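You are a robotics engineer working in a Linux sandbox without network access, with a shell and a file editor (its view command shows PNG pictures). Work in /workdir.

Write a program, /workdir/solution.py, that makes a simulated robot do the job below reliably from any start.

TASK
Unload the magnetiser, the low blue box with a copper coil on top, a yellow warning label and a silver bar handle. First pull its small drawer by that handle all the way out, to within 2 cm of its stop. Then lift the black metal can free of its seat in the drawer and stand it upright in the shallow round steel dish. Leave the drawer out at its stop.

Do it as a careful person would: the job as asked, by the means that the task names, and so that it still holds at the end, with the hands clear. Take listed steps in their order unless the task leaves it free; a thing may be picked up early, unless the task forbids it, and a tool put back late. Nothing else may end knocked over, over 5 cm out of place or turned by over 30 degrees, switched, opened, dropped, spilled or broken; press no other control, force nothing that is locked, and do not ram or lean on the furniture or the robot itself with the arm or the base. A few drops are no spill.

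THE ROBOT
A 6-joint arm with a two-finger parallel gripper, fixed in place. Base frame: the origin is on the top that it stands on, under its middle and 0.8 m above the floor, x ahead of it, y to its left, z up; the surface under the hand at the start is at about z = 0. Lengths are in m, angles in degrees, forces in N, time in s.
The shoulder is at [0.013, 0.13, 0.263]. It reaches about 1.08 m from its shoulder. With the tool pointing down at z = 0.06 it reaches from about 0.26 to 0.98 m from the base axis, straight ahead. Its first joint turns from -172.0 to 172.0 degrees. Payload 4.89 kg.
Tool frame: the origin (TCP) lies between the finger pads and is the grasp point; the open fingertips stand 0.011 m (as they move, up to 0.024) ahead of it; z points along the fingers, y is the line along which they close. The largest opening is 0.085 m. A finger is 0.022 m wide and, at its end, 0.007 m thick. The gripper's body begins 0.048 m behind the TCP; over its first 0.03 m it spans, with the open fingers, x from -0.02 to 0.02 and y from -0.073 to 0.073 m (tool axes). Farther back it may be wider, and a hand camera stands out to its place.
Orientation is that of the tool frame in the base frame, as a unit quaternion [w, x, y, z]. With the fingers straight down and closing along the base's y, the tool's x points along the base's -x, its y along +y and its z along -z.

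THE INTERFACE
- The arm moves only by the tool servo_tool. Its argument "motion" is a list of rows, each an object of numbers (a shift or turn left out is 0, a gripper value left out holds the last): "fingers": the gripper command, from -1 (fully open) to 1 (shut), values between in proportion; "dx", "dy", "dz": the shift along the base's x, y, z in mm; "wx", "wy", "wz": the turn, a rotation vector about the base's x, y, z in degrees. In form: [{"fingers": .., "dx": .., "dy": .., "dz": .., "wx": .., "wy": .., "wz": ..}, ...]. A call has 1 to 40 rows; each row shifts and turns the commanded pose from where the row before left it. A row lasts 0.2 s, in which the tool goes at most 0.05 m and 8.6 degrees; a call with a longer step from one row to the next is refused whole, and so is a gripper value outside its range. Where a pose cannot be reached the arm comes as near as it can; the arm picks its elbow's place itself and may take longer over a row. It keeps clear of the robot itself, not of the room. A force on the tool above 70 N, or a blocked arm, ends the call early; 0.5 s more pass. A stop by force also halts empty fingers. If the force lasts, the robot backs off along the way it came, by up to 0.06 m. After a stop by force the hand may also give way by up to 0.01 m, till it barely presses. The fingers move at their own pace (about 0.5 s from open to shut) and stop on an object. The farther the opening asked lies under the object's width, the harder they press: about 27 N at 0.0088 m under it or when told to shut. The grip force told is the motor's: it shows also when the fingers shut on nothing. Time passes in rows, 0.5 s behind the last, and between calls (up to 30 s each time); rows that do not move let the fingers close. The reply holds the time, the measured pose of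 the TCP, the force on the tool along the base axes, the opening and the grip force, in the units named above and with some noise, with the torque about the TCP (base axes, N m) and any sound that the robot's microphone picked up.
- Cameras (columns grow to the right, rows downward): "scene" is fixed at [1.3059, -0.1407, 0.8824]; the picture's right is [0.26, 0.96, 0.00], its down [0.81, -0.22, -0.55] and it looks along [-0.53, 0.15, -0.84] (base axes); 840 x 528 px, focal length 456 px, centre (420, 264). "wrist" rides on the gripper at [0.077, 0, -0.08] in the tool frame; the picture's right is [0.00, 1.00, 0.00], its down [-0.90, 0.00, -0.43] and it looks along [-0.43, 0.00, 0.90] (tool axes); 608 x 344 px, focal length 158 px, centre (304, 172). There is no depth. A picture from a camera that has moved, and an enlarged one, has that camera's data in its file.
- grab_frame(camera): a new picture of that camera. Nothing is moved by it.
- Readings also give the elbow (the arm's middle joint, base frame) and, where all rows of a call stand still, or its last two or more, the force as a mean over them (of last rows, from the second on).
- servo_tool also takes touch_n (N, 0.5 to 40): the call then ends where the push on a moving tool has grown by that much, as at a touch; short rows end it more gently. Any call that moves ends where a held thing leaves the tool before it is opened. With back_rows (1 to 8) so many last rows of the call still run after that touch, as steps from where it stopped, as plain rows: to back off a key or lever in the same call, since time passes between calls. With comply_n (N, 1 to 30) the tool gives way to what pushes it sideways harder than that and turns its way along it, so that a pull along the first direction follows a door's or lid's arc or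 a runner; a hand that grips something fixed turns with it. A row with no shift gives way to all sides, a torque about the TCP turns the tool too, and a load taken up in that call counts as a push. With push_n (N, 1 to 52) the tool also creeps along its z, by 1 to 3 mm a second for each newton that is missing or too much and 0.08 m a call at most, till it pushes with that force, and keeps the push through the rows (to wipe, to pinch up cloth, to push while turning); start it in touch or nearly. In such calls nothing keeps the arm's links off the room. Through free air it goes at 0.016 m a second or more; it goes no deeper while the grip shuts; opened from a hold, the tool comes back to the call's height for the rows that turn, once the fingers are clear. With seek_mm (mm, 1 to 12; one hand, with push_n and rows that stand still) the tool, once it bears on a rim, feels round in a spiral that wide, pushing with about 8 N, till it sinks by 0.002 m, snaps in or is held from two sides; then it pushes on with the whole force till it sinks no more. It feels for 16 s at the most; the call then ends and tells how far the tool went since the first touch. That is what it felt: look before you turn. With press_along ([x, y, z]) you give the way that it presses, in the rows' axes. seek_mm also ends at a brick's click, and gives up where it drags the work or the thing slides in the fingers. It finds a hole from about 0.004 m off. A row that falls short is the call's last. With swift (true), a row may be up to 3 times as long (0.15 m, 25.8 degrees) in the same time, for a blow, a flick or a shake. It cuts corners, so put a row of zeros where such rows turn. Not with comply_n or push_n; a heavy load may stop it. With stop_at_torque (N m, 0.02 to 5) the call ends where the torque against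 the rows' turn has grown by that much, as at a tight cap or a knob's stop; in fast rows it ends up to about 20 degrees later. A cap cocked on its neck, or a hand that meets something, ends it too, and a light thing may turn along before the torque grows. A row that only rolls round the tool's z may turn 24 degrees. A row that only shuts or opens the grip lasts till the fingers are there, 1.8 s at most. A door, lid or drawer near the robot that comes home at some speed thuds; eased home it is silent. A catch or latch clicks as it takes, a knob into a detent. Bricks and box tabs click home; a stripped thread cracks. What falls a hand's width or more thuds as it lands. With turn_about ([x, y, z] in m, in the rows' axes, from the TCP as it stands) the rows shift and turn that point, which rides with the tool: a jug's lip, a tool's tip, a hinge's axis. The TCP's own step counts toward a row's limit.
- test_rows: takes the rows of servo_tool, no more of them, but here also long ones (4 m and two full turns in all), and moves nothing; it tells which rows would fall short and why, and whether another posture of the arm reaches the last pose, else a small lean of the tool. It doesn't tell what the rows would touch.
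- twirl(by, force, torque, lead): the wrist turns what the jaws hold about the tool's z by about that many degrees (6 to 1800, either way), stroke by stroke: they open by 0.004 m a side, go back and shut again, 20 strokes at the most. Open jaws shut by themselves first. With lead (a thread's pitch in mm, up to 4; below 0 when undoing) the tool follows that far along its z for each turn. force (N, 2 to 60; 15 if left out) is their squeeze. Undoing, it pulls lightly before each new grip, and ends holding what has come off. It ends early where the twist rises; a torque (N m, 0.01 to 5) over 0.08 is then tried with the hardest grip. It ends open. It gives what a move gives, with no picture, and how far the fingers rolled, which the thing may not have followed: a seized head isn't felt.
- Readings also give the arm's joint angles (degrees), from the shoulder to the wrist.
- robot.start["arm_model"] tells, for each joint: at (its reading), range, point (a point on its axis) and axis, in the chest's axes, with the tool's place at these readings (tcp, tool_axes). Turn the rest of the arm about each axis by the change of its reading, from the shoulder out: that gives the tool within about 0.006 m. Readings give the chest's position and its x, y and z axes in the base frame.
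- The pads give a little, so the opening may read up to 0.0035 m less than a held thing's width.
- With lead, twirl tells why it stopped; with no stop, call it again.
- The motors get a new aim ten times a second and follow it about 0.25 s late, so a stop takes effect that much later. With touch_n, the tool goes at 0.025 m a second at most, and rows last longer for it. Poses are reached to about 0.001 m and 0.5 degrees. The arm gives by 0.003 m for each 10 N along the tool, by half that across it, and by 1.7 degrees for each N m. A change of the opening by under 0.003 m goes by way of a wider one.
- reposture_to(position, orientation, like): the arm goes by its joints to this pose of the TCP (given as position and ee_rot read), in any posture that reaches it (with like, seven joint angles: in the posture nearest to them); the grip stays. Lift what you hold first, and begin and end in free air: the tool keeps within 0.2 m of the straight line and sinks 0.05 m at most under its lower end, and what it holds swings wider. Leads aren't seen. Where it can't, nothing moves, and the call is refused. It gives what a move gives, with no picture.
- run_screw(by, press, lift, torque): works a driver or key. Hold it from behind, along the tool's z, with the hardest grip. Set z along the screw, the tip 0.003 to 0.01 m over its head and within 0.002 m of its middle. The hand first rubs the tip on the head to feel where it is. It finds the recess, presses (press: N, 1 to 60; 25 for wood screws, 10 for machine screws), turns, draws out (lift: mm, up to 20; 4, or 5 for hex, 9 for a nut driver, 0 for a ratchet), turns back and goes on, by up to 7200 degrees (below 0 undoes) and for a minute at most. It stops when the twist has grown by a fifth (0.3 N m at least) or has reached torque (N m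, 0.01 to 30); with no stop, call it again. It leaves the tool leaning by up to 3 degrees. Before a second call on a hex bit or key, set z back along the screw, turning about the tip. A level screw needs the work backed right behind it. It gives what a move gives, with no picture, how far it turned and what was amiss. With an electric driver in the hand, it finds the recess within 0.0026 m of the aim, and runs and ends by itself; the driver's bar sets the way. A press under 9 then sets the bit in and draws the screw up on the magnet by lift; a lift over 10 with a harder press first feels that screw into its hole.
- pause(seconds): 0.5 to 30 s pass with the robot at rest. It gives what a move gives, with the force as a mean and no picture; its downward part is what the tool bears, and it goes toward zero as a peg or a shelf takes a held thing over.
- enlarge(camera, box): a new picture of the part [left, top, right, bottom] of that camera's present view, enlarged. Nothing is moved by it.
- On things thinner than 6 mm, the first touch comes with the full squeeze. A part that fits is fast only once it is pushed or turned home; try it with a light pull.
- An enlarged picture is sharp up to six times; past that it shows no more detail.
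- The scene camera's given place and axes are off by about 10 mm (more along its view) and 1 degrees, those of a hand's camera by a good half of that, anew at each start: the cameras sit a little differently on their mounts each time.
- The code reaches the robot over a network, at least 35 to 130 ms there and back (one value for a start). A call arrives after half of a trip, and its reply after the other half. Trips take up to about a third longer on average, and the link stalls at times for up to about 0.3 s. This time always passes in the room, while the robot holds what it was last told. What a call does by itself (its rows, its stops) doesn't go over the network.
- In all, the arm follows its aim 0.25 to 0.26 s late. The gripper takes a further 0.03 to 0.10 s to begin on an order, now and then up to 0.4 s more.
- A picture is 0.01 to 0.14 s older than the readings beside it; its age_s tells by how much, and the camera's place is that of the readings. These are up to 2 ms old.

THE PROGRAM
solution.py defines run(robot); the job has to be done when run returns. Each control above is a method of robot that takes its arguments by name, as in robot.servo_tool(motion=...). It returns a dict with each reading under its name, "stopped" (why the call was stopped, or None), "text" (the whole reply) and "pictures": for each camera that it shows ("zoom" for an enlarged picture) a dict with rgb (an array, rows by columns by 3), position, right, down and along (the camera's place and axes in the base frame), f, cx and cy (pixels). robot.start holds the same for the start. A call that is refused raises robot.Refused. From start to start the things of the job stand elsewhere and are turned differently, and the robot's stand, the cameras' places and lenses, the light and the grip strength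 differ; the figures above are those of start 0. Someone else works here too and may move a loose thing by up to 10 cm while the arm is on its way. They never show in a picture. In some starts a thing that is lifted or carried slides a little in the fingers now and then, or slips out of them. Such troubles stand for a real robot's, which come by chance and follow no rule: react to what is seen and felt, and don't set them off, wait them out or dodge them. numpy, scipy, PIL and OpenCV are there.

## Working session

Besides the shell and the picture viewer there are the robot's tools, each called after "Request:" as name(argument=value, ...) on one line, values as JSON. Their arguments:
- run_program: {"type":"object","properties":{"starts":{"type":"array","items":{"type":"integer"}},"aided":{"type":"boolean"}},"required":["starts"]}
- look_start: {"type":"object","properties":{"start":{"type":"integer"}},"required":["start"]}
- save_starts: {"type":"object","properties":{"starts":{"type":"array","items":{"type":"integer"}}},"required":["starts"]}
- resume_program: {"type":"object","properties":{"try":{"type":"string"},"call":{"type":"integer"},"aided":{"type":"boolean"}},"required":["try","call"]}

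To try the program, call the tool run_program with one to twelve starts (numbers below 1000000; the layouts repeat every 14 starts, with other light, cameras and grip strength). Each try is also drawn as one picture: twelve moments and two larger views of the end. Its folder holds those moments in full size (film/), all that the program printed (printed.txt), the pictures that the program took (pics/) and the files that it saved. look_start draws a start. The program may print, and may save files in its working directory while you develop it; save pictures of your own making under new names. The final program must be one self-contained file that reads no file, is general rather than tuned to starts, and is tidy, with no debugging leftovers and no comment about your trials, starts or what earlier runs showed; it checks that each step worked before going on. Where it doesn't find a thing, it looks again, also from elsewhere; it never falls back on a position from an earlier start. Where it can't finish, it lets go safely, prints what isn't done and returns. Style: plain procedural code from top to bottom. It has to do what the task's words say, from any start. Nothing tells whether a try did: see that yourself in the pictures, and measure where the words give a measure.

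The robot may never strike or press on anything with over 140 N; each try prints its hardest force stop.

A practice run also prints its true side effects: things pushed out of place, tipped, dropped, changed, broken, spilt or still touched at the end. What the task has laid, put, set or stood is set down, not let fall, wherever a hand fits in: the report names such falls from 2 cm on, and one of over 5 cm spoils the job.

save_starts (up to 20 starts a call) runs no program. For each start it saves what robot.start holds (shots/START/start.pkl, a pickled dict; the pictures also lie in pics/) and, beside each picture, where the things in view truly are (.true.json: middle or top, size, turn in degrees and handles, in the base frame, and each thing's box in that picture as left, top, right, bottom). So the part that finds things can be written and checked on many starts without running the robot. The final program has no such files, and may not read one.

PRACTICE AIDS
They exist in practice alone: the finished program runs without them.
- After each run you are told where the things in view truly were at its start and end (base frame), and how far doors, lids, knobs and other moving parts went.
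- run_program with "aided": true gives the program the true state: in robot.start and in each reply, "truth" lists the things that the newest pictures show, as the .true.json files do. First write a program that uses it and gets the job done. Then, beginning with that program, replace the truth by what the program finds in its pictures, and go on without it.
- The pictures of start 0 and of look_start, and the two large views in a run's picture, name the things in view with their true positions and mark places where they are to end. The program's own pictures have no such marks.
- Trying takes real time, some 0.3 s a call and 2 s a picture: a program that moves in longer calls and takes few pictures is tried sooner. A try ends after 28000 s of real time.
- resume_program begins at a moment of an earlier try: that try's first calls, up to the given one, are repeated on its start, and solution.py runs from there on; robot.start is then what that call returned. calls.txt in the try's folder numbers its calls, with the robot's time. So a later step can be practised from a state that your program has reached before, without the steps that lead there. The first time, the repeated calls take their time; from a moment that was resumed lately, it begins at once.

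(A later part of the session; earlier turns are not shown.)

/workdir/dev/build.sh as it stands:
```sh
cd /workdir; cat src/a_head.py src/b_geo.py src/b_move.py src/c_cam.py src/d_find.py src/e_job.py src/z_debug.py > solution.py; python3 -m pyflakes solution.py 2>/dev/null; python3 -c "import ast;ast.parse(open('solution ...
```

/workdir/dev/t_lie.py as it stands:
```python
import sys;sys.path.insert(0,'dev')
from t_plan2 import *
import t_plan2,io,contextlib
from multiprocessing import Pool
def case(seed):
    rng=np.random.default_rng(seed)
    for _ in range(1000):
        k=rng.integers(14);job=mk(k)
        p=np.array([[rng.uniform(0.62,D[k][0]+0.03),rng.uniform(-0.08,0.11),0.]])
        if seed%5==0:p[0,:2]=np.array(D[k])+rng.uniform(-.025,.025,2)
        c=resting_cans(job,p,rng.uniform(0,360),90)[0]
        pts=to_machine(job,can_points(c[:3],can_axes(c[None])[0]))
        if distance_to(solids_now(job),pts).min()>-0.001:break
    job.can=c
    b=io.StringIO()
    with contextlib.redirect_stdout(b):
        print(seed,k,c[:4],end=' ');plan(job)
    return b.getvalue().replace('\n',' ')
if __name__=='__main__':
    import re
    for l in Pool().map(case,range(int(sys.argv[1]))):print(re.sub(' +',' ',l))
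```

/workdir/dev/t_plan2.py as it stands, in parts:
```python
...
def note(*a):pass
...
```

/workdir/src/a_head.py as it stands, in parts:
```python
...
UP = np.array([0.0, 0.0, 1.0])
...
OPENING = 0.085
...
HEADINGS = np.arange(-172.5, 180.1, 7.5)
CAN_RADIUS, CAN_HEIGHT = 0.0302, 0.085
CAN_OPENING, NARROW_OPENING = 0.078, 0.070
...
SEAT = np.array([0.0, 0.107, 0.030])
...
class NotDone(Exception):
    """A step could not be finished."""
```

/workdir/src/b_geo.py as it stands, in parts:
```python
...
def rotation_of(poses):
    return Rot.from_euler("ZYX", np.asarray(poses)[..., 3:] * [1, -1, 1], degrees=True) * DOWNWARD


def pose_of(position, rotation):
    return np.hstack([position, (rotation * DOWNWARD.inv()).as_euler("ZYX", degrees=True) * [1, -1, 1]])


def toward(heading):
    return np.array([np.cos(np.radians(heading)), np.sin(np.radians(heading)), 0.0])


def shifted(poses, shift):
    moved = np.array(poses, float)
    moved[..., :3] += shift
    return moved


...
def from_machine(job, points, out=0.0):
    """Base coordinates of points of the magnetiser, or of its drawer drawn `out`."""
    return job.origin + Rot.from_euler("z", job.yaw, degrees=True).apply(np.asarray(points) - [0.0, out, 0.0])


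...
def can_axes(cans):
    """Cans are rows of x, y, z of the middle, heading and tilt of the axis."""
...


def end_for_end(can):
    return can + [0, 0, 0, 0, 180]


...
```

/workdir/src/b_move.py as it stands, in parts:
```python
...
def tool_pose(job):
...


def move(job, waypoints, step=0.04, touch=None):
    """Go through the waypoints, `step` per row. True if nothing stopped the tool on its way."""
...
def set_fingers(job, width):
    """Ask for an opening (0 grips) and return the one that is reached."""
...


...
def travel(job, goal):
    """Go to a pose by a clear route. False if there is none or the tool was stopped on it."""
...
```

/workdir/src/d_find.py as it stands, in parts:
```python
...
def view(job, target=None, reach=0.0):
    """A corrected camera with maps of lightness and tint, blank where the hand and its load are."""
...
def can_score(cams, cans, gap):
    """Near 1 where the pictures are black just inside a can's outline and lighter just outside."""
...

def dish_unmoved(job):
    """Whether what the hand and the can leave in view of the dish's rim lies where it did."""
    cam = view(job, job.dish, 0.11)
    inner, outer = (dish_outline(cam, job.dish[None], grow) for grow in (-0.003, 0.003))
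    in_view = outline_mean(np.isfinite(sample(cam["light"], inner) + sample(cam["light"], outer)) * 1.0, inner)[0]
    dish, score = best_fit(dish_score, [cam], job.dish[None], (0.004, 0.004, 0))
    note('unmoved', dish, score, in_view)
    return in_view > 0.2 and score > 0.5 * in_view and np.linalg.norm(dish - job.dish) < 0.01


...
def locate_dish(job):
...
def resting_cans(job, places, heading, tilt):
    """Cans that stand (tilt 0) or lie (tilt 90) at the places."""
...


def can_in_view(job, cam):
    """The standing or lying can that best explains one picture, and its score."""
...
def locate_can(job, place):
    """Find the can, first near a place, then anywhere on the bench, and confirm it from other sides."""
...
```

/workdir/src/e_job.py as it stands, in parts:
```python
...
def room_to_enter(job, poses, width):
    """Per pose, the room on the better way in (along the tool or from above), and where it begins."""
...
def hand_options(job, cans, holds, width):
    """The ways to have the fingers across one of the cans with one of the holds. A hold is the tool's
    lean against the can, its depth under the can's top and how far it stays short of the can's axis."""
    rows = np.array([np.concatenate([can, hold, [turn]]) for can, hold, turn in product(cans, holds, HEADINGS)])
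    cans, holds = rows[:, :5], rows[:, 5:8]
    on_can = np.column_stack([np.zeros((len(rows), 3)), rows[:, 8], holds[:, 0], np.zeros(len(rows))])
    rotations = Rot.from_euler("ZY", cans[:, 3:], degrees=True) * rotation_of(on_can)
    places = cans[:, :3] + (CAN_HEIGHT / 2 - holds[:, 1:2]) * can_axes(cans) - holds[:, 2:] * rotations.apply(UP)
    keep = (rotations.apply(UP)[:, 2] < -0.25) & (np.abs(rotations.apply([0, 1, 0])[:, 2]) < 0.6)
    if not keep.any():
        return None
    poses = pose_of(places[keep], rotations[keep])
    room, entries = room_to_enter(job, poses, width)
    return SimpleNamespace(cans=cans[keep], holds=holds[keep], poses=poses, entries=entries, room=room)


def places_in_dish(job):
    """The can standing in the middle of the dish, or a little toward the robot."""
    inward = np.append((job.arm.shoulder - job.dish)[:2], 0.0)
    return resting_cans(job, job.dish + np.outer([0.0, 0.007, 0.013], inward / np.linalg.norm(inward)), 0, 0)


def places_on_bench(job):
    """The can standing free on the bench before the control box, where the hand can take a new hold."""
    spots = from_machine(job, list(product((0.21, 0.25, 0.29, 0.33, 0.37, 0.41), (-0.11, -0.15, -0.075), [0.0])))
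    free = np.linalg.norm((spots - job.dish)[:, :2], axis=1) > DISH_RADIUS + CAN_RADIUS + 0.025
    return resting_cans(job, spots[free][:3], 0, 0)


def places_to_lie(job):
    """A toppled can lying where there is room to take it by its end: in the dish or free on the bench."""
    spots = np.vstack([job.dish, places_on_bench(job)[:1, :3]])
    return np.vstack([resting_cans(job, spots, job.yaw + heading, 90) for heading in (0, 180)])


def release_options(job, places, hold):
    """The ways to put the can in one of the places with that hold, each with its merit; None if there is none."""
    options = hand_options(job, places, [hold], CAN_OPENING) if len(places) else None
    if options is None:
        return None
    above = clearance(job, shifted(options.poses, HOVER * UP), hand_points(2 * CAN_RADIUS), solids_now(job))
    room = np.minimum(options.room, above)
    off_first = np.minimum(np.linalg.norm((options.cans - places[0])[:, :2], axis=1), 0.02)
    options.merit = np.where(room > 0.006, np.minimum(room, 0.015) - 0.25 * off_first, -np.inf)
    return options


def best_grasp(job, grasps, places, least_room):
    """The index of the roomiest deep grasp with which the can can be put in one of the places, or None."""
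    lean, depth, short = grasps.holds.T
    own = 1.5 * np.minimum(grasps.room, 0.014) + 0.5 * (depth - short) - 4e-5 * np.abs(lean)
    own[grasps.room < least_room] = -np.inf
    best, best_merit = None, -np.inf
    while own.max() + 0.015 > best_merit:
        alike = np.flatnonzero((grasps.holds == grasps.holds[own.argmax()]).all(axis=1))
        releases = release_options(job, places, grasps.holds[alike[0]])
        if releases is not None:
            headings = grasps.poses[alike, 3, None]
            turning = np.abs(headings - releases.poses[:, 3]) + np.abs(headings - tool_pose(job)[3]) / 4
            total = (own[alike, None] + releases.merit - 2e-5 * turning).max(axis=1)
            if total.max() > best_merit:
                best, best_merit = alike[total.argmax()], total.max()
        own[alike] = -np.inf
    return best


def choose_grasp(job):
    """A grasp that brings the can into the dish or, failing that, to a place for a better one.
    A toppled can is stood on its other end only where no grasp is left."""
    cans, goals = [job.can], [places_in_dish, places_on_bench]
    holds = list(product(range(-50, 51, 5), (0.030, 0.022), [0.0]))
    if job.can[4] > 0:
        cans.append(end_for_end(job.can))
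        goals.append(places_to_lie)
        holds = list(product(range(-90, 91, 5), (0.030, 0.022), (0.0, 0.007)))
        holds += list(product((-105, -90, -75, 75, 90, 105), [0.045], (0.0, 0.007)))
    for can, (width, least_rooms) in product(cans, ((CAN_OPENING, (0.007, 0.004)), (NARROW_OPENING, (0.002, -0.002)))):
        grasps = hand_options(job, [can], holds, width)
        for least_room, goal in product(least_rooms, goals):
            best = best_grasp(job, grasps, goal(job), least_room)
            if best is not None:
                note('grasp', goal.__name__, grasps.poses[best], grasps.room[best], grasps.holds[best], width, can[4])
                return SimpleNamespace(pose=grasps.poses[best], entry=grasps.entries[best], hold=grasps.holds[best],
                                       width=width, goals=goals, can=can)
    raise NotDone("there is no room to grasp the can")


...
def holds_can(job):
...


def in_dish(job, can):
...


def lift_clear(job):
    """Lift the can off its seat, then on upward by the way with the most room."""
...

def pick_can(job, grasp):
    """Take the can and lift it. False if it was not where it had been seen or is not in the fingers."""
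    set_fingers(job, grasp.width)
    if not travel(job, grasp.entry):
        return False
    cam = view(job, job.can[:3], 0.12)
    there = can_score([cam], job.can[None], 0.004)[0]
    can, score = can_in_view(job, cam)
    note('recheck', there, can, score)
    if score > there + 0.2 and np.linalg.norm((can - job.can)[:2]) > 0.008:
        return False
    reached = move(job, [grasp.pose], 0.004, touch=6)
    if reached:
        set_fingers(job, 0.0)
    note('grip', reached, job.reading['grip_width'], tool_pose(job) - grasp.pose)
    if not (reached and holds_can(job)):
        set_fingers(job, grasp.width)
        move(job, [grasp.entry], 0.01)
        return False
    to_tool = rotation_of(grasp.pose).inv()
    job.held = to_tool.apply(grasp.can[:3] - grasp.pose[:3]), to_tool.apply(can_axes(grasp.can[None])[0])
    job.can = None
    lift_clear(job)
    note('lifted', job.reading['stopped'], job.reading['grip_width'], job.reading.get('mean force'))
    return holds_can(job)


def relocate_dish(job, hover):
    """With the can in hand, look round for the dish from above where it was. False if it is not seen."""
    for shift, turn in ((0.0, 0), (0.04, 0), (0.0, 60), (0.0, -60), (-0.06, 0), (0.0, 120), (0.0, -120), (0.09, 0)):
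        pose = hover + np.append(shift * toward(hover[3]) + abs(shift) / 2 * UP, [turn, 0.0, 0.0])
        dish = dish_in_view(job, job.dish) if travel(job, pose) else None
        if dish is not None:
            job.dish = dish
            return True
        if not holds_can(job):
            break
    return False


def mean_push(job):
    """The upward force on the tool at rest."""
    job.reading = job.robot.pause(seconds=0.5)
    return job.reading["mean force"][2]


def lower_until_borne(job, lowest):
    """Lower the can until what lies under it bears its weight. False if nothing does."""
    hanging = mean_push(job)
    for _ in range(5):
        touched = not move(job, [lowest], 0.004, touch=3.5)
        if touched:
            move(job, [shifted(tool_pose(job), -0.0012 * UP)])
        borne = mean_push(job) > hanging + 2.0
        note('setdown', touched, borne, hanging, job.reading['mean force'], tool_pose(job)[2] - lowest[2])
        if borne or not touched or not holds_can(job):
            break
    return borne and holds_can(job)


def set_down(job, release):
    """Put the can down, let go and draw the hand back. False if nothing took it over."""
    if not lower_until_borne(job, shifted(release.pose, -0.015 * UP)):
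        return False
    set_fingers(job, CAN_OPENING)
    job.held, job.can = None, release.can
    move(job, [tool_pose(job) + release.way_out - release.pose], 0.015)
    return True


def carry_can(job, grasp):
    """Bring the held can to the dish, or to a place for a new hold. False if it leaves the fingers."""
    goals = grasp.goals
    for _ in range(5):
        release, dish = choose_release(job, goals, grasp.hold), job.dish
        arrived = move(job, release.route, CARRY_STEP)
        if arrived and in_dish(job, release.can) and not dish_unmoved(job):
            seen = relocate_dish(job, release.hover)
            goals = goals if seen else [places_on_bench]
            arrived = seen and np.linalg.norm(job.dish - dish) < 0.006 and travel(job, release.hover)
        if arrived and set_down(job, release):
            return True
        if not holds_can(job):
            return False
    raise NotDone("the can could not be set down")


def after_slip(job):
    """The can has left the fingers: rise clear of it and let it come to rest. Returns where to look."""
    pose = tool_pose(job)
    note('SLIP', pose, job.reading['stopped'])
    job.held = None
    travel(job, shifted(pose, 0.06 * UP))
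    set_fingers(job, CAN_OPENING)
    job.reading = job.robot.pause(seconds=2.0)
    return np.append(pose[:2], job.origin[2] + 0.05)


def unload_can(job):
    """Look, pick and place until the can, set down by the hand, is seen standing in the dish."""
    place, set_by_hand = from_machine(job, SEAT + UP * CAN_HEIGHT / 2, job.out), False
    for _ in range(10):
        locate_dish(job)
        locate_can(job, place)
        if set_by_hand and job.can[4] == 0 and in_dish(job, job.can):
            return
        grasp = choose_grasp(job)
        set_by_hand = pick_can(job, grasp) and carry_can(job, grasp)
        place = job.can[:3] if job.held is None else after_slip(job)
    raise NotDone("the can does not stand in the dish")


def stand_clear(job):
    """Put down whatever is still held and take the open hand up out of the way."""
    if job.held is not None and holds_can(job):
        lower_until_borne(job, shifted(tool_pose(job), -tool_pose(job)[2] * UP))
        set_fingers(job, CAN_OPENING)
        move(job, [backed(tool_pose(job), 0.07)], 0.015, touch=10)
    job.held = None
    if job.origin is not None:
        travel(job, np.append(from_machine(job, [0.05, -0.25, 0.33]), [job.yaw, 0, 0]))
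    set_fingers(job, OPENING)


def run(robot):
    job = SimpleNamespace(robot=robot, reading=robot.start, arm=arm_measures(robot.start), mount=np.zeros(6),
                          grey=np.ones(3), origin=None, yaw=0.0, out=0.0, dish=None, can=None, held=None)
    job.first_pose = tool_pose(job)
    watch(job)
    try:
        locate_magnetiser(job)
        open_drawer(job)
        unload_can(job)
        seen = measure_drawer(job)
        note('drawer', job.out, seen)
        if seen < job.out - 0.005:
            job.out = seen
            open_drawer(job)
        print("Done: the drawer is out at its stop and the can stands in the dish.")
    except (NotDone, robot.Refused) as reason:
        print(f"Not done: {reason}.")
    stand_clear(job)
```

```bash
cd /workdir; python3 - <<'E'
p='src/e_job.py'; s=open(p).read()
s=s.replace("product((0.21, 0.25, 0.29, 0.33, 0.37, 0.41), (-0.11, -0.15, -0.075), [0.0])","product((0.21, 0.25, 0.29, 0.33), (-0.11, -0.15, -0.075), [0.0])")
old=s[s.index('def places_to_lie(job):'):s.index('def release_options(')]
new='''def places_to_lie(job):
    """A toppled can lying with its top toward the robot, where it is easy to take: in the dish or on the bench."""
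    return resting_cans(job, np.vstack([job.dish, places_on_bench(job)[:1, :3]]), job.yaw + 180, 90)


'''
s=s.replace(old,new)
s=s.replace("holds += list(product((-105, -90, -75, 75, 90, 105), [0.045], (0.0, 0.007)))","holds += list(product((-105, -90, -75, 75, 90, 105), (0.0425, 0.06), (0.0, 0.007)))")
s=s.replace("own = 1.5 * np.minimum(grasps.room, 0.014) + 0.5 * (depth - short) - 4e-5 * np.abs(lean)","own = 1.5 * np.minimum(grasps.room, 0.014) - 0.5 * (np.abs(depth - CAN_HEIGHT / 2) + short) - 4e-5 * np.abs(lean)")
s=s.replace('''"""The index of the roomiest deep grasp with which the can can be put in one of the places, or None."""''','''"""The index of the roomiest grasp near the can's middle that can put it in one of the places, or None."""''')
open(p,'w').write(s)
E
bash dev/build.sh; time OMP_NUM_THREADS=1 python3 dev/t_lie.py 60 | cut -c1-150
```

```text
0 9 [ 0.94 -0.049 0.044 48.635] FAIL there is no place within reach for the can [('grasp', 'places_to_lie', array([ 0.939, -0.047, 0.051, 48.635, -0. 
1 3 [ 0.859 -0.075 0.03 271.265] in_dish [-89. -65. 0.] room 0.014 [25. 0.03 0. ] 0.078 in_dish [-37. 25. -0.] [ 0.941 -0.03 0.184] 5s 1s 
2 11 [ 0.694 0.075 0.06 33.09 ] to_lie [-147. -15. 0.] room 0.011 [-105. 0.043 0. ] 0.078 to_lie [ 0. -15. 0.] [0.839 0.075 0.159] 2s 2s 
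3 11 [ 0.679 0.072 0.06 209.578] in_dish [32. 15. -8.] room 0.009 [-75. 0.03 0. ] 0.078 in_dish [-83. -75. -0.] [0.754 0.043 0.184] 3s 1s 
4 2 [ 0.793 0.002 0.03 284.021] to_lie [104. -0. 15.] room 0.009 [-90. 0.06 0.007] 0.078 to_lie [ 0. -0. 0.] [0.88 0.007 0.136] 3s 0s 
5 4 [ 0.929 -0.007 0.044 53.654] to_lie [-126. -0. 15.] room 0.009 [-90. 0.043 0.007] 0.078 to_lie [ 0. -0. 0.] [ 0.921 -0.002 0.136] 1s 0s 
6 6 [ 0.783 -0.01 0.03 134.819] to_lie [-45. -15. 0.] room 0.015 [-105. 0.06 0. ] 0.078 to_lie [ 0. -15. 0.] [0.841 0.003 0.115] 2s 0s 
7 8 [0.688 0.086 0.06 1.896] in_dish [-174. 14. -16.] room 0.006 [-75. 0.043 0.007] 0.078 in_dish [-90. -75. 0.] [0.754 0.031 0.203] 1s 3s 
8 4 [ 0.902 -0.006 0.044 157.637] to_lie [-22. -0. -15.] room 0.009 [-90. 0.043 0.007] 0.078 to_lie [ 0. -0. 0.] [ 0.908 -0.001 0.136] 2s 0s 
9 13 [ 0.718 0.061 0.06 100.709] FAIL there is no place within reach for the can [('grasp', 'places_to_lie', array([ 0.722, 0.061, 0.066, 100.709, -0.
10 8 [ 0.809 -0.026 0.044 218.111] to_lie [-146. 14. 16.] room 0.009 [105. 0.043 0.007] 0.078 to_lie [-178. 15. -8.] [ 0.815 -0.02 0.136] 2s 0s 
11 1 [ 0.826 0.034 0.03 10.328] in_dish [ 10. -30. -0.] room 0.013 [60. 0.03 0. ] 0.078 in_dish [53. 60. -0.] [1.003 0.037 0.154] 3s 0s 
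12 3 [ 0.772 -0.036 0.03 241.36 ] to_lie [ 65. -14. 16.] room 0.009 [-105. 0.06 0.007] 0.078 to_lie [ 2. -15. 8.] [0.836 0.004 0.122] 1s 0s 
13 12 [ 0.813 0.074 0.03 94.121] FAIL there is no place within reach for the can [('grasp', 'places_to_lie', array([ 0.813, 0.074, 0.03 , 94.121, -0. 
14 1 [ 0.813 0.029 0.03 268.676] in_dish [-98. -24. -16.] room 0.008 [65. 0.03 0.007] 0.078 in_dish [52. 65. 0.] [0.907 0.028 0.187] 5s 1s 
15 6 [ 1.053 0.008 0.044 27.124] to_lie [-149. -14. 16.] room 0.003 [-105. 0.043 0.007] 0.07 to_lie [ -2. -15. -8.] [0.961 0.019 0.122] 0s 0s 
16 7 [ 0.789 -0.062 0.03 125.309] to_lie [-55. -0. -8.] room 0.009 [-90. 0.03 0. ] 0.078 to_lie [ 0. -0. 0.] [ 0.876 -0.025 0.129] 2s 0s 
17 5 [ 0.858 -0.035 0.03 237.131] in_dish [-123. -65. 0.] room 0.014 [25. 0.03 0. ] 0.078 in_dish [-45. 25. -0.] [ 0.93 -0.016 0.184] 7s 1s 
18 10 [ 0.628 0.06 0.06 242.136] to_lie [ 64. -15. 8.] room 0.010 [-105. 0.043 0.007] 0.078 to_lie [ 0. -15. 0.] [0.774 0.062 0.136] 2s 0s 
19 4 [ 0.721 0.094 0.06 334.107] in_dish [-13. -59. 15.] room 0.011 [30. 0.03 0.007] 0.078 in_dish [-15. 30. 0.] [0.824 0.044 0.19 ] 3s 1s 
20 12 [ 0.817 -0.062 0.044 25.79 ] in_dish [-154. 20. 0.] room 0.007 [-70. 0.03 0. ] 0.078 in_dish [-105. -70. -0.] [ 0.822 -0.057 0.154] 4s 0s 
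21 0 [ 0.844 -0.08 0.03 93.692] in_dish [-86. 25. 0.] room 0.014 [-65. 0.03 0. ] 0.078 in_dish [-150. -65. 0.] [ 0.971 -0.02 0.184] 4s 1s 
22 11 [ 0.647 0.054 0.06 309.022] to_lie [129. -15. 0.] room 0.011 [-105. 0.043 0. ] 0.078 to_lie [ 0. -15. 0.] [0.743 0.036 0.189] 2s 9s 
23 0 [ 0.947 -0.056 0.03 40.935] on_bench [-141. 15. 8.] room 0.009 [-75. 0.043 0. ] 0.078 on_bench [-90. -75. 0.] [ 0.908 -0.014 0.128] 2s 0s 
24 5 [ 0.79 0.029 0.03 182.304] to_lie [ 2. -0. 0.] room 0.017 [-90. 0.043 0. ] 0.078 to_lie [ 0. -0. 0.] [0.83 0.029 0.115] 2s 0s 
25 12 [ 0.812 -0.063 0.044 49.647] in_dish [-130. 20. 0.] room 0.013 [-70. 0.03 0. ] 0.078 in_dish [-105. -70. -0.] [ 0.818 -0.055 0.154] 5s 0s 
26 12 [ 0.656 0.053 0.06 86.313] FAIL there is no place within reach for the can [('grasp', 'places_to_lie', array([ 0.657, 0.055, 0.067, 88.316, -14.
27 9 [0.938 0.07 0.03 3.607] FAIL there is no place within reach for the can [('grasp', 'places_to_lie', array([ 0.958, 0.071, 0.037, 3.607, -0. , 0. 
28 9 [ 0.922 0.065 0.03 11.591] in_dish [12. 15. 0.] room -0.002 [-75. 0.03 0. ] 0.07 FLIP in_dish [-97. -75. 0.] [0.884 0.006 0.154] 3s 0s 
29 13 [ 0.787 0.019 0.03 95.473] in_dish [-85. 20. 0.] room 0.008 [-70. 0.03 0. ] 0.078 in_dish [-98. -70. -0.] [ 0.852 -0.002 0.154] 2s 0s 
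30 1 [ 1.008 0.061 0.044 312.328] to_lie [132. -0. -15.] room 0.009 [-90. 0.043 0.007] 0.078 to_lie [-0. -0. -8.] [0.938 0.044 0.122] 1s 0s 
31 7 [ 0.647 0.048 0.06 170.116] in_dish [-7. 20. -8.] room 0.005 [-70. 0.03 0. ] 0.078 in_dish [-128. -70. 0.] [0.808 0.026 0.184] 1s 1s 
32 5 [ 0.851 -0.002 0.03 54.86 ] in_dish [ 51. -25. -8.] room 0.014 [65. 0.03 0.007] 0.078 in_dish [52. 65. 0.] [1.006 0.011 0.157] 3s 1s 
33 6 [ 0.9 -0.012 0.03 272.295] in_dish [-88. -60. 0.] room 0.014 [30. 0.03 0. ] 0.078 in_dish [-30. 30. -0.] [ 0.983 -0.013 0.154] 4s 1s 
34 0 [ 0.866 0.07 0.03 317.06 ] in_dish [-43. -25. 0.] room 0.014 [65. 0.03 0. ] 0.078 in_dish [-8. 65. 0.] [0.987 0.044 0.184] 2s 1s 
35 10 [ 0.893 -0.026 0.044 104.271] in_dish [-76. 20. 0.] room 0.011 [-70. 0.03 0. ] 0.078 in_dish [-90. -70. 0.] [ 0.892 -0.014 0.154] 4s 0s 
36 12 [ 0.712 0.045 0.06 336.391] to_lie [152. 14. 16.] room 0.008 [-75. 0.06 0.007] 0.078 to_lie [-4. 14. 16.] [0.832 0.053 0.166] 1s 2s 
37 0 [ 0.976 -0.034 0.03 46.538] to_lie [-133. -15. 0.] room 0.015 [-105. 0.043 0. ] 0.078 to_lie [ 0. -15. 0.] [ 0.923 -0.003 0.115] 1s 0s 
38 3 [ 0.728 0.057 0.06 228.461] to_lie [ 50. -15. 8.] room 0.013 [-105. 0.043 0.007] 0.078 to_lie [ 2. -15. 8.] [0.801 0.042 0.122] 2s 0s 
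39 13 [ 0.797 -0.054 0.03 110.299] to_lie [-70. -0. 0.] room 0.003 [-90. 0.043 0. ] 0.07 to_lie [ 0. -0. 0.] [ 0.858 -0.045 0.129] 3s 0s 
40 10 [ 0.899 -0.003 0.044 40.415] FAIL there is no place within reach for the can [('grasp', 'places_to_lie', array([ 0.9 , -0.005, 0.051, 40.415, -0
41 11 [ 0.704 0.038 0.06 263.694] to_lie [ 84. -15. 0.] room 0.013 [-105. 0.043 0.007] 0.078 to_lie [ 0. -15. 0.] [0.841 0.04 0.136] 1s 1s 
42 10 [ 0.649 0.105 0.06 274.01 ] in_dish [-86. -25. 0.] room 0.010 [65. 0.03 0. ] 0.078 in_dish [60. 65. -0.] [0.772 0.039 0.214] 2s 26s 
43 9 [ 0.82 -0.037 0.03 270.645] FAIL there is no room to grasp the can [] 
44 1 [ 0.687 0.083 0.06 58.696] to_lie [-123. -15. -8.] room 0.014 [-105. 0.043 0.007] 0.078 to_lie [ -2. -15. -8.] [0.872 0.081 0.222] 1s 7s 
45 12 [ 0.832 -0.056 0.044 280.562] to_lie [101. -0. -15.] room 0.009 [-90. 0.043 0.007] 0.078 to_lie [ 0. -0. 7.] [ 0.823 -0.057 0.136] 2s 0s 
46 10 [ 0.786 0.005 0.03 69.408] in_dish [-111. 15. 0.] room -0.002 [-75. 0.022 0. ] 0.07 in_dish [-97. -75. 0.] [0.843 0.005 0.162] 2s 0s 
47 5 [ 0.836 -0.046 0.03 270.167] in_dish [-90. -65. 0.] room 0.014 [25. 0.03 0. ] 0.078 in_dish [-45. 25. -0.] [ 0.923 -0.023 0.184] 6s 1s 
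48 1 [ 0.866 0.018 0.03 250.017] in_dish [-110. -65. 0.] room 0.014 [25. 0.03 0. ] 0.078 in_dish [-7. 25. 0.] [0.932 0.026 0.184] 6s 1s 
49 0 [ 0.922 -0.006 0.03 224.532] in_dish [-135. -50. -0.] room 0.013 [40. 0.03 0. ] 0.078 in_dish [-15. 40. 0.] [1.006 0.006 0.184] 5s 1s 
50 11 [ 0.834 0.007 0.044 355.206] FAIL there is no place within reach for the can [('grasp', 'places_to_lie', array([ 0.834, 0.009, 0.051, -4.794, -0
51 5 [ 0.797 0.013 0.03 327.327] in_dish [-33. -40. 0.] room 0.013 [50. 0.03 0. ] 0.078 in_dish [45. 50. 0.] [0.909 0.01 0.184] 4s 1s 
52 1 [ 0.721 0.1 0.06 322.564] in_dish [-48. -54. -13.] room 0.015 [35. 0.022 0. ] 0.078 in_dish [-7. 35. -0.] [0.864 0.028 0.192] 5s 1s 
53 0 [ 0.673 0.047 0.06 294.931] to_lie [115. -15. 0.] room 0.015 [-105. 0.043 0.007] 0.078 to_lie [ 2. -15. 8.] [0.772 0.038 0.152] 2s 7s 
54 4 [ 0.788 -0.065 0.03 207.878] to_lie [28. -0. 0.] room 0.014 [-90. 0.06 0. ] 0.078 to_lie [ 0. -0. 0.] [ 0.867 -0.027 0.129] 2s 0s 
55 13 [ 0.906 -0.036 0.044 271.16 ] in_dish [91. 50. 0.] room 0.002 [-40. 0.03 0. ] 0.07 in_dish [112. -40. 0.] [ 0.912 -0.042 0.154] 6s 0s 
56 5 [ 0.627 0.106 0.06 260.858] in_dish [-99. -25. 0.] room 0.011 [65. 0.03 0. ] 0.078 in_dish [45. 65. 0.] [0.809 0.015 0.154] 2s 19s 
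57 7 [ 0.837 0.014 0.03 124.736] in_dish [-55. 20. 0.] room 0.014 [-70. 0.03 0. ] 0.078 in_dish [-128. -70. 0.] [0.906 0.013 0.154] 3s 0s 
58 3 [ 0.815 -0.041 0.03 189.643] on_bench [ 6. 14. 16.] room 0.008 [-75. 0.043 0.007] 0.078 on_bench [-90. -75. 0.] [ 0.842 -0.011 0.129] 2s 0s 
59 12 [ 0.643 0.098 0.06 153.461] to_lie [-27. -0. 22.] room 0.003 [-90. 0.043 0.007] 0.07 to_lie [ 0. -0. 7.] [0.729 0.019 0.236] 3s 4s 
real	2m27.587s
user	4m6.536s
sys	0m14.620s
```

```bash
cd /workdir; python3 - <<'E'
p='src/e_job.py'; s=open(p).read()
old=s[s.index('    keep = (rotations.apply(UP)[:, 2] < -0.25)'):s.index('def places_in_dish(')]
new='''    downward = (rotations.apply(UP)[:, 2] < -0.25) & (np.abs(rotations.apply([0, 1, 0])[:, 2]) < 0.6)
    poses = pose_of(places[downward], rotations[downward]) if downward.any() else np.zeros((0, 6))
    keep = np.abs(poses[:, 3]) < HEADINGS[-1] + 1
    if not keep.any():
        return None
    room, entries = room_to_enter(job, poses[keep], width)
    return SimpleNamespace(cans=cans[downward][keep], holds=holds[downward][keep], poses=poses[keep],
                           entries=entries, room=room)


'''
s=s.replace(old,new)
open(p,'w').write(s)
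E
grep -n HEADINGS src/*.py
```

```text
src/a_head.py:21:HEADINGS = np.arange(-172.5, 180.1, 7.5)
src/e_job.py:63:    rows = np.array([np.concatenate([can, hold, [turn]]) for can, hold, turn in product(cans, holds, HEADINGS)])
src/e_job.py:70:    keep = np.abs(poses[:, 3]) < HEADINGS[-1] + 1
```

```bash
cd /workdir; python3 - <<'E'
p='src/e_job.py'; s=open(p).read()
old=s[s.index('    downward = (rotations.apply(UP)[:, 2] < -0.25)'):s.index('def places_in_dish(')]
new='''    x, y, z = rotations.as_matrix().transpose(2, 1, 0)
    keep = (z[2] < -0.25) & (np.abs(y[2]) < 0.6) & (np.abs(np.degrees(np.arctan2(-x[1], -x[0]))) < 173)
    if not keep.any():
        return None
    poses = pose_of(places[keep], rotations[keep])
    room, entries = room_to_enter(job, poses, width)
    return SimpleNamespace(cans=cans[keep], holds=holds[keep], poses=poses, entries=entries, room=room)


'''
s=s.replace(old,new)

# weight check, top tracking
old=s[s.index('def pick_can(job, grasp):'):s.index('def relocate_dish(')]
new='''def mean_push(job):
    """The upward force on the tool at rest."""
    job.reading = job.robot.pause(seconds=0.5)
    return job.reading["mean force"][2]


def pick_can(job, grasp):
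    """Take the can and lift it. False if it was not where it had been seen or does not hang in the fingers."""
    set_fingers(job, grasp.width)
    if not travel(job, grasp.entry):
        return False
    cam = view(job, job.can[:3], 0.12)
    there = can_score([cam], job.can[None], 0.004)[0]
    can, score = can_in_view(job, cam)
    note('recheck', there, can, score)
    if score > there + 0.2 and np.linalg.norm((can - job.can)[:2]) > 0.008:
        return False
    empty = mean_push(job)
    reached = move(job, [grasp.pose], 0.004, touch=6)
    if reached:
        set_fingers(job, 0.0)
    note('grip', reached, job.reading['grip_width'], tool_pose(job) - grasp.pose)
    if not (reached and holds_can(job)):
        set_fingers(job, grasp.width)
        move(job, [grasp.entry], 0.01)
        return False
    to_tool = rotation_of(grasp.pose).inv()
    job.held = to_tool.apply(grasp.can[:3] - grasp.pose[:3]), to_tool.apply(can_axes(grasp.can[None])[0])
    job.can = None
    lift_clear(job)
    note('lifted', job.reading['stopped'], job.reading['grip_width'], job.reading.get('mean force'), empty)
    return mean_push(job) < empty - 2.0 and holds_can(job)


'''
s=s.replace(old,new)
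old=s[s.rindex('def mean_push(job):'):s.index('def lower_until_borne(')]
s=s[:s.rindex('def mean_push(job):')]+s[s.index('def lower_until_borne('):]

old=s[s.index('def after_slip(job):'):s.index('def stand_clear(')]
new='''def after_slip(job):
    """The can has left the fingers: rise clear of it and let it come to rest. Returns its last place and axis."""
    pose, axis = tool_pose(job), job.held[1]
    note('SLIP', pose, job.reading['stopped'], job.reading['grip_width'])
    job.held = None
    if job.reading["grip_width"] > CAN_RADIUS:
        set_fingers(job, CAN_OPENING)
    travel(job, shifted(pose, 0.06 * UP))
    set_fingers(job, CAN_OPENING)
    job.reading = job.robot.pause(seconds=2.0)
    return np.append(pose[:2], job.origin[2] + 0.05), rotation_of(pose).apply(axis)


def unload_can(job):
    """Look, pick and place until the can, set down by the hand, is seen standing in the dish.
    Its ends look alike, so the top of a toppled can is taken to be the end that it fell toward."""
    place, top, set_by_hand = from_machine(job, SEAT + UP * CAN_HEIGHT / 2, job.out), UP, False
    for _ in range(10):
        locate_dish(job)
        locate_can(job, place)
        if set_by_hand and job.can[4] == 0 and in_dish(job, job.can):
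            return
        if job.can[4] > 0 and can_axes(job.can[None])[0] @ (top + (job.can[:3] - place) / 0.1) < 0:
            job.can = end_for_end(job.can)
        grasp = choose_grasp(job)
        set_by_hand = pick_can(job, grasp) and carry_can(job, grasp)
        place, top = (job.can[:3], can_axes(job.can[None])[0]) if job.held is None else after_slip(job)
    raise NotDone("the can does not stand in the dish")


'''
s=s.replace(old,new)
s=s.replace("and not dish_unmoved(job):","and dish_moved(job):")
open(p,'w').write(s)

p='src/d_find.py'; s=open(p).read()
s=s.replace('''def dish_unmoved(job):
    """Whether what the hand and the can leave in view of the dish's rim lies where it did."""''','''def dish_moved(job):
    """Whether what the hand and the can leave in view of the dish's rim shows that it has been moved."""''')
s=s.replace("return in_view > 0.2 and score > 0.5 * in_view and np.linalg.norm(dish - job.dish) < 0.01","return in_view > 0.2 and (score < 0.5 * in_view or np.linalg.norm(dish - job.dish) > 0.01)")
open(p,'w').write(s)
E
bash dev/build.sh; time OMP_NUM_THREADS=1 python3 dev/t_lie.py 60 | cut -c1-150 | grep -E "FAIL|FLIP"; python3 dev/t_plan2.py
```

```text
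27 9 [0.938 0.07 0.03 3.607] FAIL there is no room to grasp the can [] 
28 9 [ 0.922 0.065 0.03 11.591] in_dish [12. 15. 0.] room -0.002 [-75. 0.03 0. ] 0.07 FLIP in_dish [-97. -75. 0.] [0.884 0.006 0.154] 3s 0s 
43 9 [ 0.82 -0.037 0.03 270.645] FAIL there is no room to grasp the can [] 
0 in_dish [-15. -50.   0.] room 0.007 [-50.     0.03   0.  ] 0.078  in_dish [-150.  -50.    0.] [0.896 0.05  0.184] 6s 1s
1 in_dish [-128.  -15.    0.] room 0.022 [-15.     0.03   0.  ] 0.078  in_dish [-128.  -15.    0.] [0.831 0.061 0.184] 5s 1s
2 in_dish [-53.  -5.   0.] room 0.015 [-5.    0.03  0.  ] 0.078  in_dish [-53.  -5.   0.] [0.806 0.034 0.184] 6s 2s
3 in_dish [-135.  -15.    0.] room 0.016 [-15.     0.03   0.  ] 0.078  in_dish [-150.  -15.    0.] [0.856 0.05  0.184] 7s 1s
4 in_dish [82. -0.  0.] room 0.014 [0.   0.03 0.  ] 0.078  in_dish [82. -0.  0.] [0.788 0.05  0.184] 5s 2s
5 in_dish [-105.  -25.    0.] room 0.015 [-25.     0.03   0.  ] 0.078  in_dish [-120.  -25.    0.] [0.832 0.059 0.184] 4s 1s
6 in_dish [-105.  -35.    0.] room 0.016 [-35.     0.03   0.  ] 0.078  in_dish [-142.  -35.    0.] [0.867 0.059 0.184] 3s 1s
7 in_dish [-112.  -10.    0.] room 0.018 [-10.     0.03   0.  ] 0.078  in_dish [-112.  -10.    0.] [0.821 0.038 0.184] 5s 1s
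8 in_dish [60. -5.  0.] room 0.017 [-5.    0.03  0.  ] 0.078  in_dish [60. -5.  0.] [0.757 0.052 0.184] 5s 1s
9 in_dish [-53.  -5.   0.] room 0.015 [-5.    0.03  0.  ] 0.078  in_dish [-53.  -5.   0.] [0.822 0.052 0.184] 6s 2s
10 in_dish [-53.  -5.   0.] room 0.016 [-5.    0.03  0.  ] 0.078  in_dish [-53.  -5.   0.] [0.794 0.029 0.184] 7s 1s
11 in_dish [90. 10.  0.] room 0.015 [10.    0.03  0.  ] 0.078  in_dish [90. 10.  0.] [0.752 0.068 0.154] 5s 2s
12 in_dish [-75.  -0.   0.] room 0.016 [0.   0.03 0.  ] 0.078  in_dish [-75.  -0.   0.] [0.816 0.031 0.184] 11s 3s
13 in_dish [-53.  -5.   0.] room 0.015 [-5.    0.03  0.  ] 0.078  in_dish [-53.  -5.   0.] [0.79  0.019 0.184] 14s 3s
real	2m32.543s
user	4m13.828s
sys	0m14.738s
```

```bash
cd /workdir; python3 - <<'E'
p='src/e_job.py'; s=open(p).read()
old=s[s.index('def after_slip(job):'):s.index('def unload_can(')]
new='''def let_go(job):
    """Put down what is left between the fingers, rise clear of it and open the hand."""
    pose = tool_pose(job)
    if job.reading["grip_width"] > CAN_RADIUS:
        lower_until_borne(job, np.concatenate([pose[:2], job.origin[2:], pose[3:]]))
    if job.reading["grip_width"] > CAN_RADIUS:
        set_fingers(job, CAN_OPENING)
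    job.held = None
    travel(job, shifted(pose, 0.05 * UP))
    set_fingers(job, CAN_OPENING)


def after_slip(job):
    """The hold is lost: let the can come to rest. Returns its last place and the way its top pointed."""
    pose, axis = tool_pose(job), job.held[1]
    note('SLIP', pose, job.reading['stopped'], job.reading['grip_width'])
    let_go(job)
    job.reading = job.robot.pause(seconds=2.0)
    return np.append(pose[:2], job.origin[2] + 0.05), rotation_of(pose).apply(axis)


'''
s=s.replace(old,new)
old=s[s.index('def stand_clear(job):'):s.index('def run(')]
new='''def stand_clear(job):
    """Put down whatever is still held and take the open hand up out of the way."""
    if job.held is not None:
        let_go(job)
    if job.origin is not None:
        travel(job, np.append(from_machine(job, [0.05, -0.25, 0.33]), [job.yaw, 0, 0]))
    set_fingers(job, OPENING)


'''
s=s.replace(old,new)
open(p,'w').write(s)
E
bash dev/build.sh; echo '{"seed":1,"range":[0.15,1.0]}' > dev/drop.json
cat > dev/n.sh <<'E'
#!/bin/bash
for d in "$@"; do echo "== $d"; grep -v -E "^[0-9.]* (can1|route|drawer True|views|dish|recheck)" $d/notes.txt | sed -E 's/ +/ /g; s/stopped in row ([0-9]+): (.{25})[^[]*/row \1 \2 /' | cut -c1-170; done
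E
```

```text
(no output)
```

Request:
run_program(starts=[4,7,10,13,3,8], aided=true)

```text
start 4: the program ran to its end; ended at 579 s after 278 calls; force stops 0; side effects: none; picture: runs/013_start4/film.png
truly, at the start (base frame, m): magnetiser drawer middle [0.66, 0.21, 0.048], slid to 0.0 (shut 0.0, open 0.17); steel parts dish middle [0.914, 0.002, 0.021], turned 47.0 degrees; balancing machine start button middle [0.297, 0.183, 0.074], slid to -0.0 (shut 0.0, open 0.006); balancing machine power switch middle [0.223, 0.175, 0.074], turned to -0.0 degrees (shut 0.0, open 90.0); armature middle [0.2, -0.03, 0.02], turned 7.0 degrees; magnetiser power switch middle [0.856, 0.165, 0.152], turned to -0.0 degrees (shut 0.0, open 90.0)
truly, at the end (base frame, m): magnetiser drawer middle [0.66, 0.04, 0.048], slid to 0.17 (shut 0.0, open 0.17); magnet can middle [0.919, -0.003, 0.057], turned 44.0 degrees; steel parts dish middle [0.917, -0.001, 0.021], turned 50.0 degrees; magnetiser power switch middle [0.856, 0.165, 0.152], turned to -0.0 degrees (shut 0.0, open 90.0); magnetiser voltage dial middle [0.93, 0.165, 0.152], turned to -0.0 degrees (shut 0.0, open 180.0); magnetiser pulse button middle [0.893, 0.173, 0.074], slid to -0.0 (shut 0.0, open 0.006); magnetiser charge button middle [1.004, 0.173, 0.152], slid to -0.0 (shut 0.0, open 0.006)
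truly, parts that move: magnetiser drawer slides from 0 (shut) to 170 (open) mm: 0 at the start, 0 to 170 on the way, 170 at the end; balancing machine start button slides from 0 (shut) to 6 (open) mm: -0 at the start, -0 to -0 on the way, -0 at the end; balancing machine power switch turns from 0 (shut) to 90 (open) degrees: -0 at the start, -0 to -0 on the way, -0 at the end; magnetiser power switch turns from 0 (shut) to 90 (open) degrees: -0 at the start, -0 to -0 on the way, -0 at the end; magnetiser voltage dial turns from 0 (shut) to 180 (open) degrees: -0 at the start, -0 to -0 on the way, -0 at the end; magnetiser pulse button slides from 0 (shut) to 6 (open) mm: -0 at the start, -0 to -0 on the way, -0 at the end; magnetiser charge button slides from 0 (shut) to 6 (open) mm: -0 at the start, -0 to -0 on the way, -0 at the end; magnetiser dump button slides from 0 (shut) to 6 (open) mm: -0 at the start, -0 to -0 on the way, -0 at the end
Not done: the can does not stand in the dish.

start 7: the program ran to its end; ended at 281 s after 116 calls; force stops 0; side effects: none; picture: runs/013_start7/film.png
truly, at the start (base frame, m): magnetiser drawer middle [0.66, 0.21, 0.048], slid to 0.0 (shut 0.0, open 0.17); steel parts dish middle [0.982, 0.002, 0.021], turned -148.0 degrees; armature middle [0.2, -0.03, 0.02], turned 7.0 degrees
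truly, at the end (base frame, m): magnetiser drawer middle [0.66, 0.04, 0.048], slid to 0.17 (shut 0.0, open 0.17); magnet can middle [0.981, 0.002, 0.057], turned 106.0 degrees; steel parts dish middle [0.982, 0.002, 0.021], turned -148.0 degrees; magnetiser power switch middle [0.856, 0.165, 0.152], turned to -0.0 degrees (shut 0.0, open 90.0); magnetiser voltage dial middle [0.93, 0.165, 0.152], turned to -0.0 degrees (shut 0.0, open 180.0); magnetiser pulse button middle [0.893, 0.173, 0.074], slid to -0.0 (shut 0.0, open 0.006)
truly, parts that move: magnetiser drawer slides from 0 (shut) to 170 (open) mm: 0 at the start, 0 to 170 on the way, 170 at the end; magnetiser power switch turns from 0 (shut) to 90 (open) degrees: -0 at the start, -0 to -0 on the way, -0 at the end; magnetiser voltage dial turns from 0 (shut) to 180 (open) degrees: -0 at the start, -0 to -0 on the way, -0 at the end; magnetiser charge button slides from 0 (shut) to 6 (open) mm: -0 at the start, -0 to -0 on the way, -0 at the end; magnetiser pulse button slides from 0 (shut) to 6 (open) mm: -0 at the start, -0 to -0 on the way, -0 at the end; magnetiser dump button slides from 0 (shut) to 6 (open) mm: -0 at the start, -0 to -0 on the way, -0 at the end; flux meter probe slides from 0 (shut) to 85 (open) mm: 0 at the start, 0 to 0 on the way, 0 at the end
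Done: the drawer is out at its stop and the can stands in the dish.

start 10: the program ran to its end; ended at 308 s after 137 calls; force stops 0; side effects: magnet can was dropped, not set down; magnet can was let fall 11 cm into its place; picture: runs/013_start10/film.png
truly, at the start (base frame, m): magnetiser drawer middle [0.66, 0.21, 0.048], slid to 0.0 (shut 0.0, open 0.17); steel parts dish middle [0.894, -0.015, 0.021], turned 7.0 degrees; balancing machine start button middle [0.297, 0.183, 0.074], slid to -0.0 (shut 0.0, open 0.006); balancing machine power switch middle [0.223, 0.175, 0.074], turned to -0.0 degrees (shut 0.0, open 90.0); armature middle [0.2, -0.03, 0.02], turned 7.0 degrees; magnetiser power switch middle [0.856, 0.165, 0.152], turned to -0.0 degrees (shut 0.0, open 90.0); magnetiser pulse button middle [0.893, 0.173, 0.074], slid to -0.0 (shut 0.0, open 0.006)
truly, at the end (base frame, m): magnetiser drawer middle [0.66, 0.04, 0.048], slid to 0.1698 (shut 0.0, open 0.17); magnet can middle [0.894, -0.009, 0.057], turned -28.0 degrees; steel parts dish middle [0.894, -0.012, 0.021], turned 11.0 degrees; magnetiser power switch middle [0.856, 0.165, 0.152], turned to -0.0 degrees (shut 0.0, open 90.0); magnetiser voltage dial middle [0.93, 0.165, 0.152], turned to -0.0 degrees (shut 0.0, open 180.0); magnetiser pulse button middle [0.893, 0.173, 0.074], slid to -0.0 (shut 0.0, open 0.006); magnetiser charge button middle [1.004, 0.173, 0.152], slid to -0.0 (shut 0.0, open 0.006)
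truly, parts that move: magnetiser drawer slides from 0 (shut) to 170 (open) mm: 0 at the start, 0 to 170 on the way, 169.8 at the end; balancing machine start button slides from 0 (shut) to 6 (open) mm: -0 at the start, -0 to -0 on the way, -0 at the end; balancing machine power switch turns from 0 (shut) to 90 (open) degrees: -0 at the start, -0 to -0 on the way, -0 at the end; magnetiser power switch turns from 0 (shut) to 90 (open) degrees: -0 at the start, -0 to -0 on the way, -0 at the end; magnetiser pulse button slides from 0 (shut) to 6 (open) mm: -0 at the start, -0 to -0 on the way, -0 at the end; magnetiser voltage dial turns from 0 (shut) to 180 (open) degrees: -0 at the start, -0 to -0 on the way, -0 at the end; magnetiser charge button slides from 0 (shut) to 6 (open) mm: -0 at the start, -0 to -0 on the way, -0 at the end; magnetiser dump button slides from 0 (shut) to 6 (open) mm: -0 at the start, -0 to -0 on the way, -0 at the end
Done: the drawer is out at its stop and the can stands in the dish.

start 13: the program ran to its end; ended at 193 s after 84 calls; force stops 0; side effects: none; picture: runs/013_start13/film.png
truly, at the start (base frame, m): magnetiser drawer middle [0.66, 0.21, 0.048], slid to 0.0 (shut 0.0, open 0.17); steel parts dish middle [0.919, -0.036, 0.021], turned -51.0 degrees; balancing machine start button middle [0.297, 0.182, 0.074], slid to -0.0 (shut 0.0, open 0.006); balancing machine power switch middle [0.223, 0.174, 0.074], turned to -0.0 degrees (shut 0.0, open 90.0); armature middle [0.2, -0.03, 0.02], turned 7.0 degrees; magnetiser power switch middle [0.856, 0.164, 0.152], turned to -0.0 degrees (shut 0.0, open 90.0)
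truly, at the end (base frame, m): magnetiser drawer middle [0.66, 0.04, 0.048], slid to 0.1693 (shut 0.0, open 0.17); magnet can middle [0.919, -0.037, 0.057], turned 137.0 degrees; steel parts dish middle [0.919, -0.036, 0.021], turned -51.0 degrees; magnetiser power switch middle [0.856, 0.164, 0.152], turned to -0.0 degrees (shut 0.0, open 90.0); magnetiser voltage dial middle [0.93, 0.164, 0.152], turned to -0.0 degrees (shut 0.0, open 180.0); magnetiser pulse button middle [0.893, 0.172, 0.074], slid to -0.0 (shut 0.0, open 0.006); magnetiser charge button middle [1.004, 0.172, 0.152], slid to -0.0 (shut 0.0, open 0.006)
truly, parts that move: magnetiser drawer slides from 0 (shut) to 170 (open) mm: 0 at the start, 0 to 170 on the way, 169.3 at the end; balancing machine start button slides from 0 (shut) to 6 (open) mm: -0 at the start, -0 to -0 on the way, -0 at the end; balancing machine power switch turns from 0 (shut) to 90 (open) degrees: -0 at the start, -0 to -0 on the way, -0 at the end; magnetiser power switch turns from 0 (shut) to 90 (open) degrees: -0 at the start, -0 to -0 on the way, -0 at the end; magnetiser voltage dial turns from 0 (shut) to 180 (open) degrees: -0 at the start, -0 to -0 on the way, -0 at the end; magnetiser pulse button slides from 0 (shut) to 6 (open) mm: -0 at the start, -0 to -0 on the way, -0 at the end; magnetiser charge button slides from 0 (shut) to 6 (open) mm: -0 at the start, -0 to -0 on the way, -0 at the end; magnetiser dump button slides from 0 (shut) to 6 (open) mm: -0 at the start, -0 to -0 on the way, -0 at the end
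Done: the drawer is out at its stop and the can stands in the dish.

start 3: the program ran to its end; ended at 203 s after 84 calls; force stops 0; side effects: none; picture: runs/013_start3/film.png
truly, at the start (base frame, m): magnetiser drawer middle [0.66, 0.21, 0.048], slid to 0.0 (shut 0.0, open 0.17); steel parts dish middle [1.024, 0.027, 0.021], turned -97.0 degrees
truly, at the end (base frame, m): magnetiser drawer middle [0.66, 0.04, 0.048], slid to 0.1699 (shut 0.0, open 0.17); magnet can middle [1.025, 0.027, 0.057], turned 152.0 degrees; steel parts dish middle [1.024, 0.027, 0.021], turned -97.0 degrees; magnetiser power switch middle [0.856, 0.165, 0.152], turned to -0.0 degrees (shut 0.0, open 90.0); magnetiser voltage dial middle [0.93, 0.165, 0.152], turned to -0.0 degrees (shut 0.0, open 180.0); magnetiser pulse button middle [0.893, 0.173, 0.074], slid to -0.0 (shut 0.0, open 0.006); magnetiser charge button middle [1.004, 0.173, 0.152], slid to -0.0 (shut 0.0, open 0.006)
truly, parts that move: magnetiser drawer slides from 0 (shut) to 170 (open) mm: 0 at the start, 0 to 170 on the way, 169.9 at the end; magnetiser power switch turns from 0 (shut) to 90 (open) degrees: -0 at the start, -0 to -0 on the way, -0 at the end; magnetiser voltage dial turns from 0 (shut) to 180 (open) degrees: -0 at the start, -0 to -0 on the way, -0 at the end; magnetiser pulse button slides from 0 (shut) to 6 (open) mm: -0 at the start, -0 to -0 on the way, -0 at the end; magnetiser charge button slides from 0 (shut) to 6 (open) mm: -0 at the start, -0 to -0 on the way, -0 at the end; magnetiser dump button slides from 0 (shut) to 6 (open) mm: -0 at the start, -0 to -0 on the way, -0 at the end; balancing machine start button slides from 0 (shut) to 6 (open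) mm: -0 at the start, -0 to -0 on the way, -0 at the end; balancing machine power switch turns from 0 (shut) to 90 (open) degrees: -0 at the start, -0 to -0 on the way, -0 at the end
Done: the drawer is out at its stop and the can stands in the dish.

start 8: the program ran to its end; ended at 517 s after 249 calls; force stops 0; side effects: none; picture: runs/013_start8/film.png
truly, at the start (base frame, m): magnetiser drawer middle [0.66, 0.21, 0.048], slid to 0.0 (shut 0.0, open 0.17); steel parts dish middle [0.818, -0.015, 0.021], turned 142.0 degrees; armature middle [0.2, -0.03, 0.02], turned 7.0 degrees
truly, at the end (base frame, m): magnetiser drawer middle [0.66, 0.042, 0.048], slid to 0.1682 (shut 0.0, open 0.17); magnet can middle [0.832, 0.004, 0.057], turned -129.0 degrees; steel parts dish middle [0.833, -0.013, 0.021], turned 155.0 degrees; magnetiser power switch middle [0.856, 0.165, 0.152], turned to -0.0 degrees (shut 0.0, open 90.0); magnetiser voltage dial middle [0.93, 0.165, 0.152], turned to -0.0 degrees (shut 0.0, open 180.0); magnetiser pulse button middle [0.893, 0.173, 0.074], slid to -0.0 (shut 0.0, open 0.006); magnetiser charge button middle [1.004, 0.173, 0.152], slid to -0.0 (shut 0.0, open 0.006)
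truly, parts that move: magnetiser drawer slides from 0 (shut) to 170 (open) mm: 0 at the start, 0 to 170 on the way, 168.2 at the end; magnetiser power switch turns from 0 (shut) to 90 (open) degrees: -0 at the start, -0 to -0 on the way, -0 at the end; magnetiser voltage dial turns from 0 (shut) to 180 (open) degrees: -0 at the start, -0 to -0 on the way, -0 at the end; magnetiser pulse button slides from 0 (shut) to 6 (open) mm: -0 at the start, -0 to -0 on the way, -0 at the end; magnetiser charge button slides from 0 (shut) to 6 (open) mm: -0 at the start, -0 to -0 on the way, -0 at the end; magnetiser dump button slides from 0 (shut) to 6 (open) mm: -0 at the start, -0 to -0 on the way, -0 at the end; balancing machine start button slides from 0 (shut) to 6 (open) mm: -0 at the start, -0 to -0 on the way, -0 at the end; balancing machine power switch turns from 0 (shut) to 90 (open) degrees: -0 at the start, -0 to -0 on the way, -0 at the end
Done: the drawer is out at its stop and the can stands in the dish.
```

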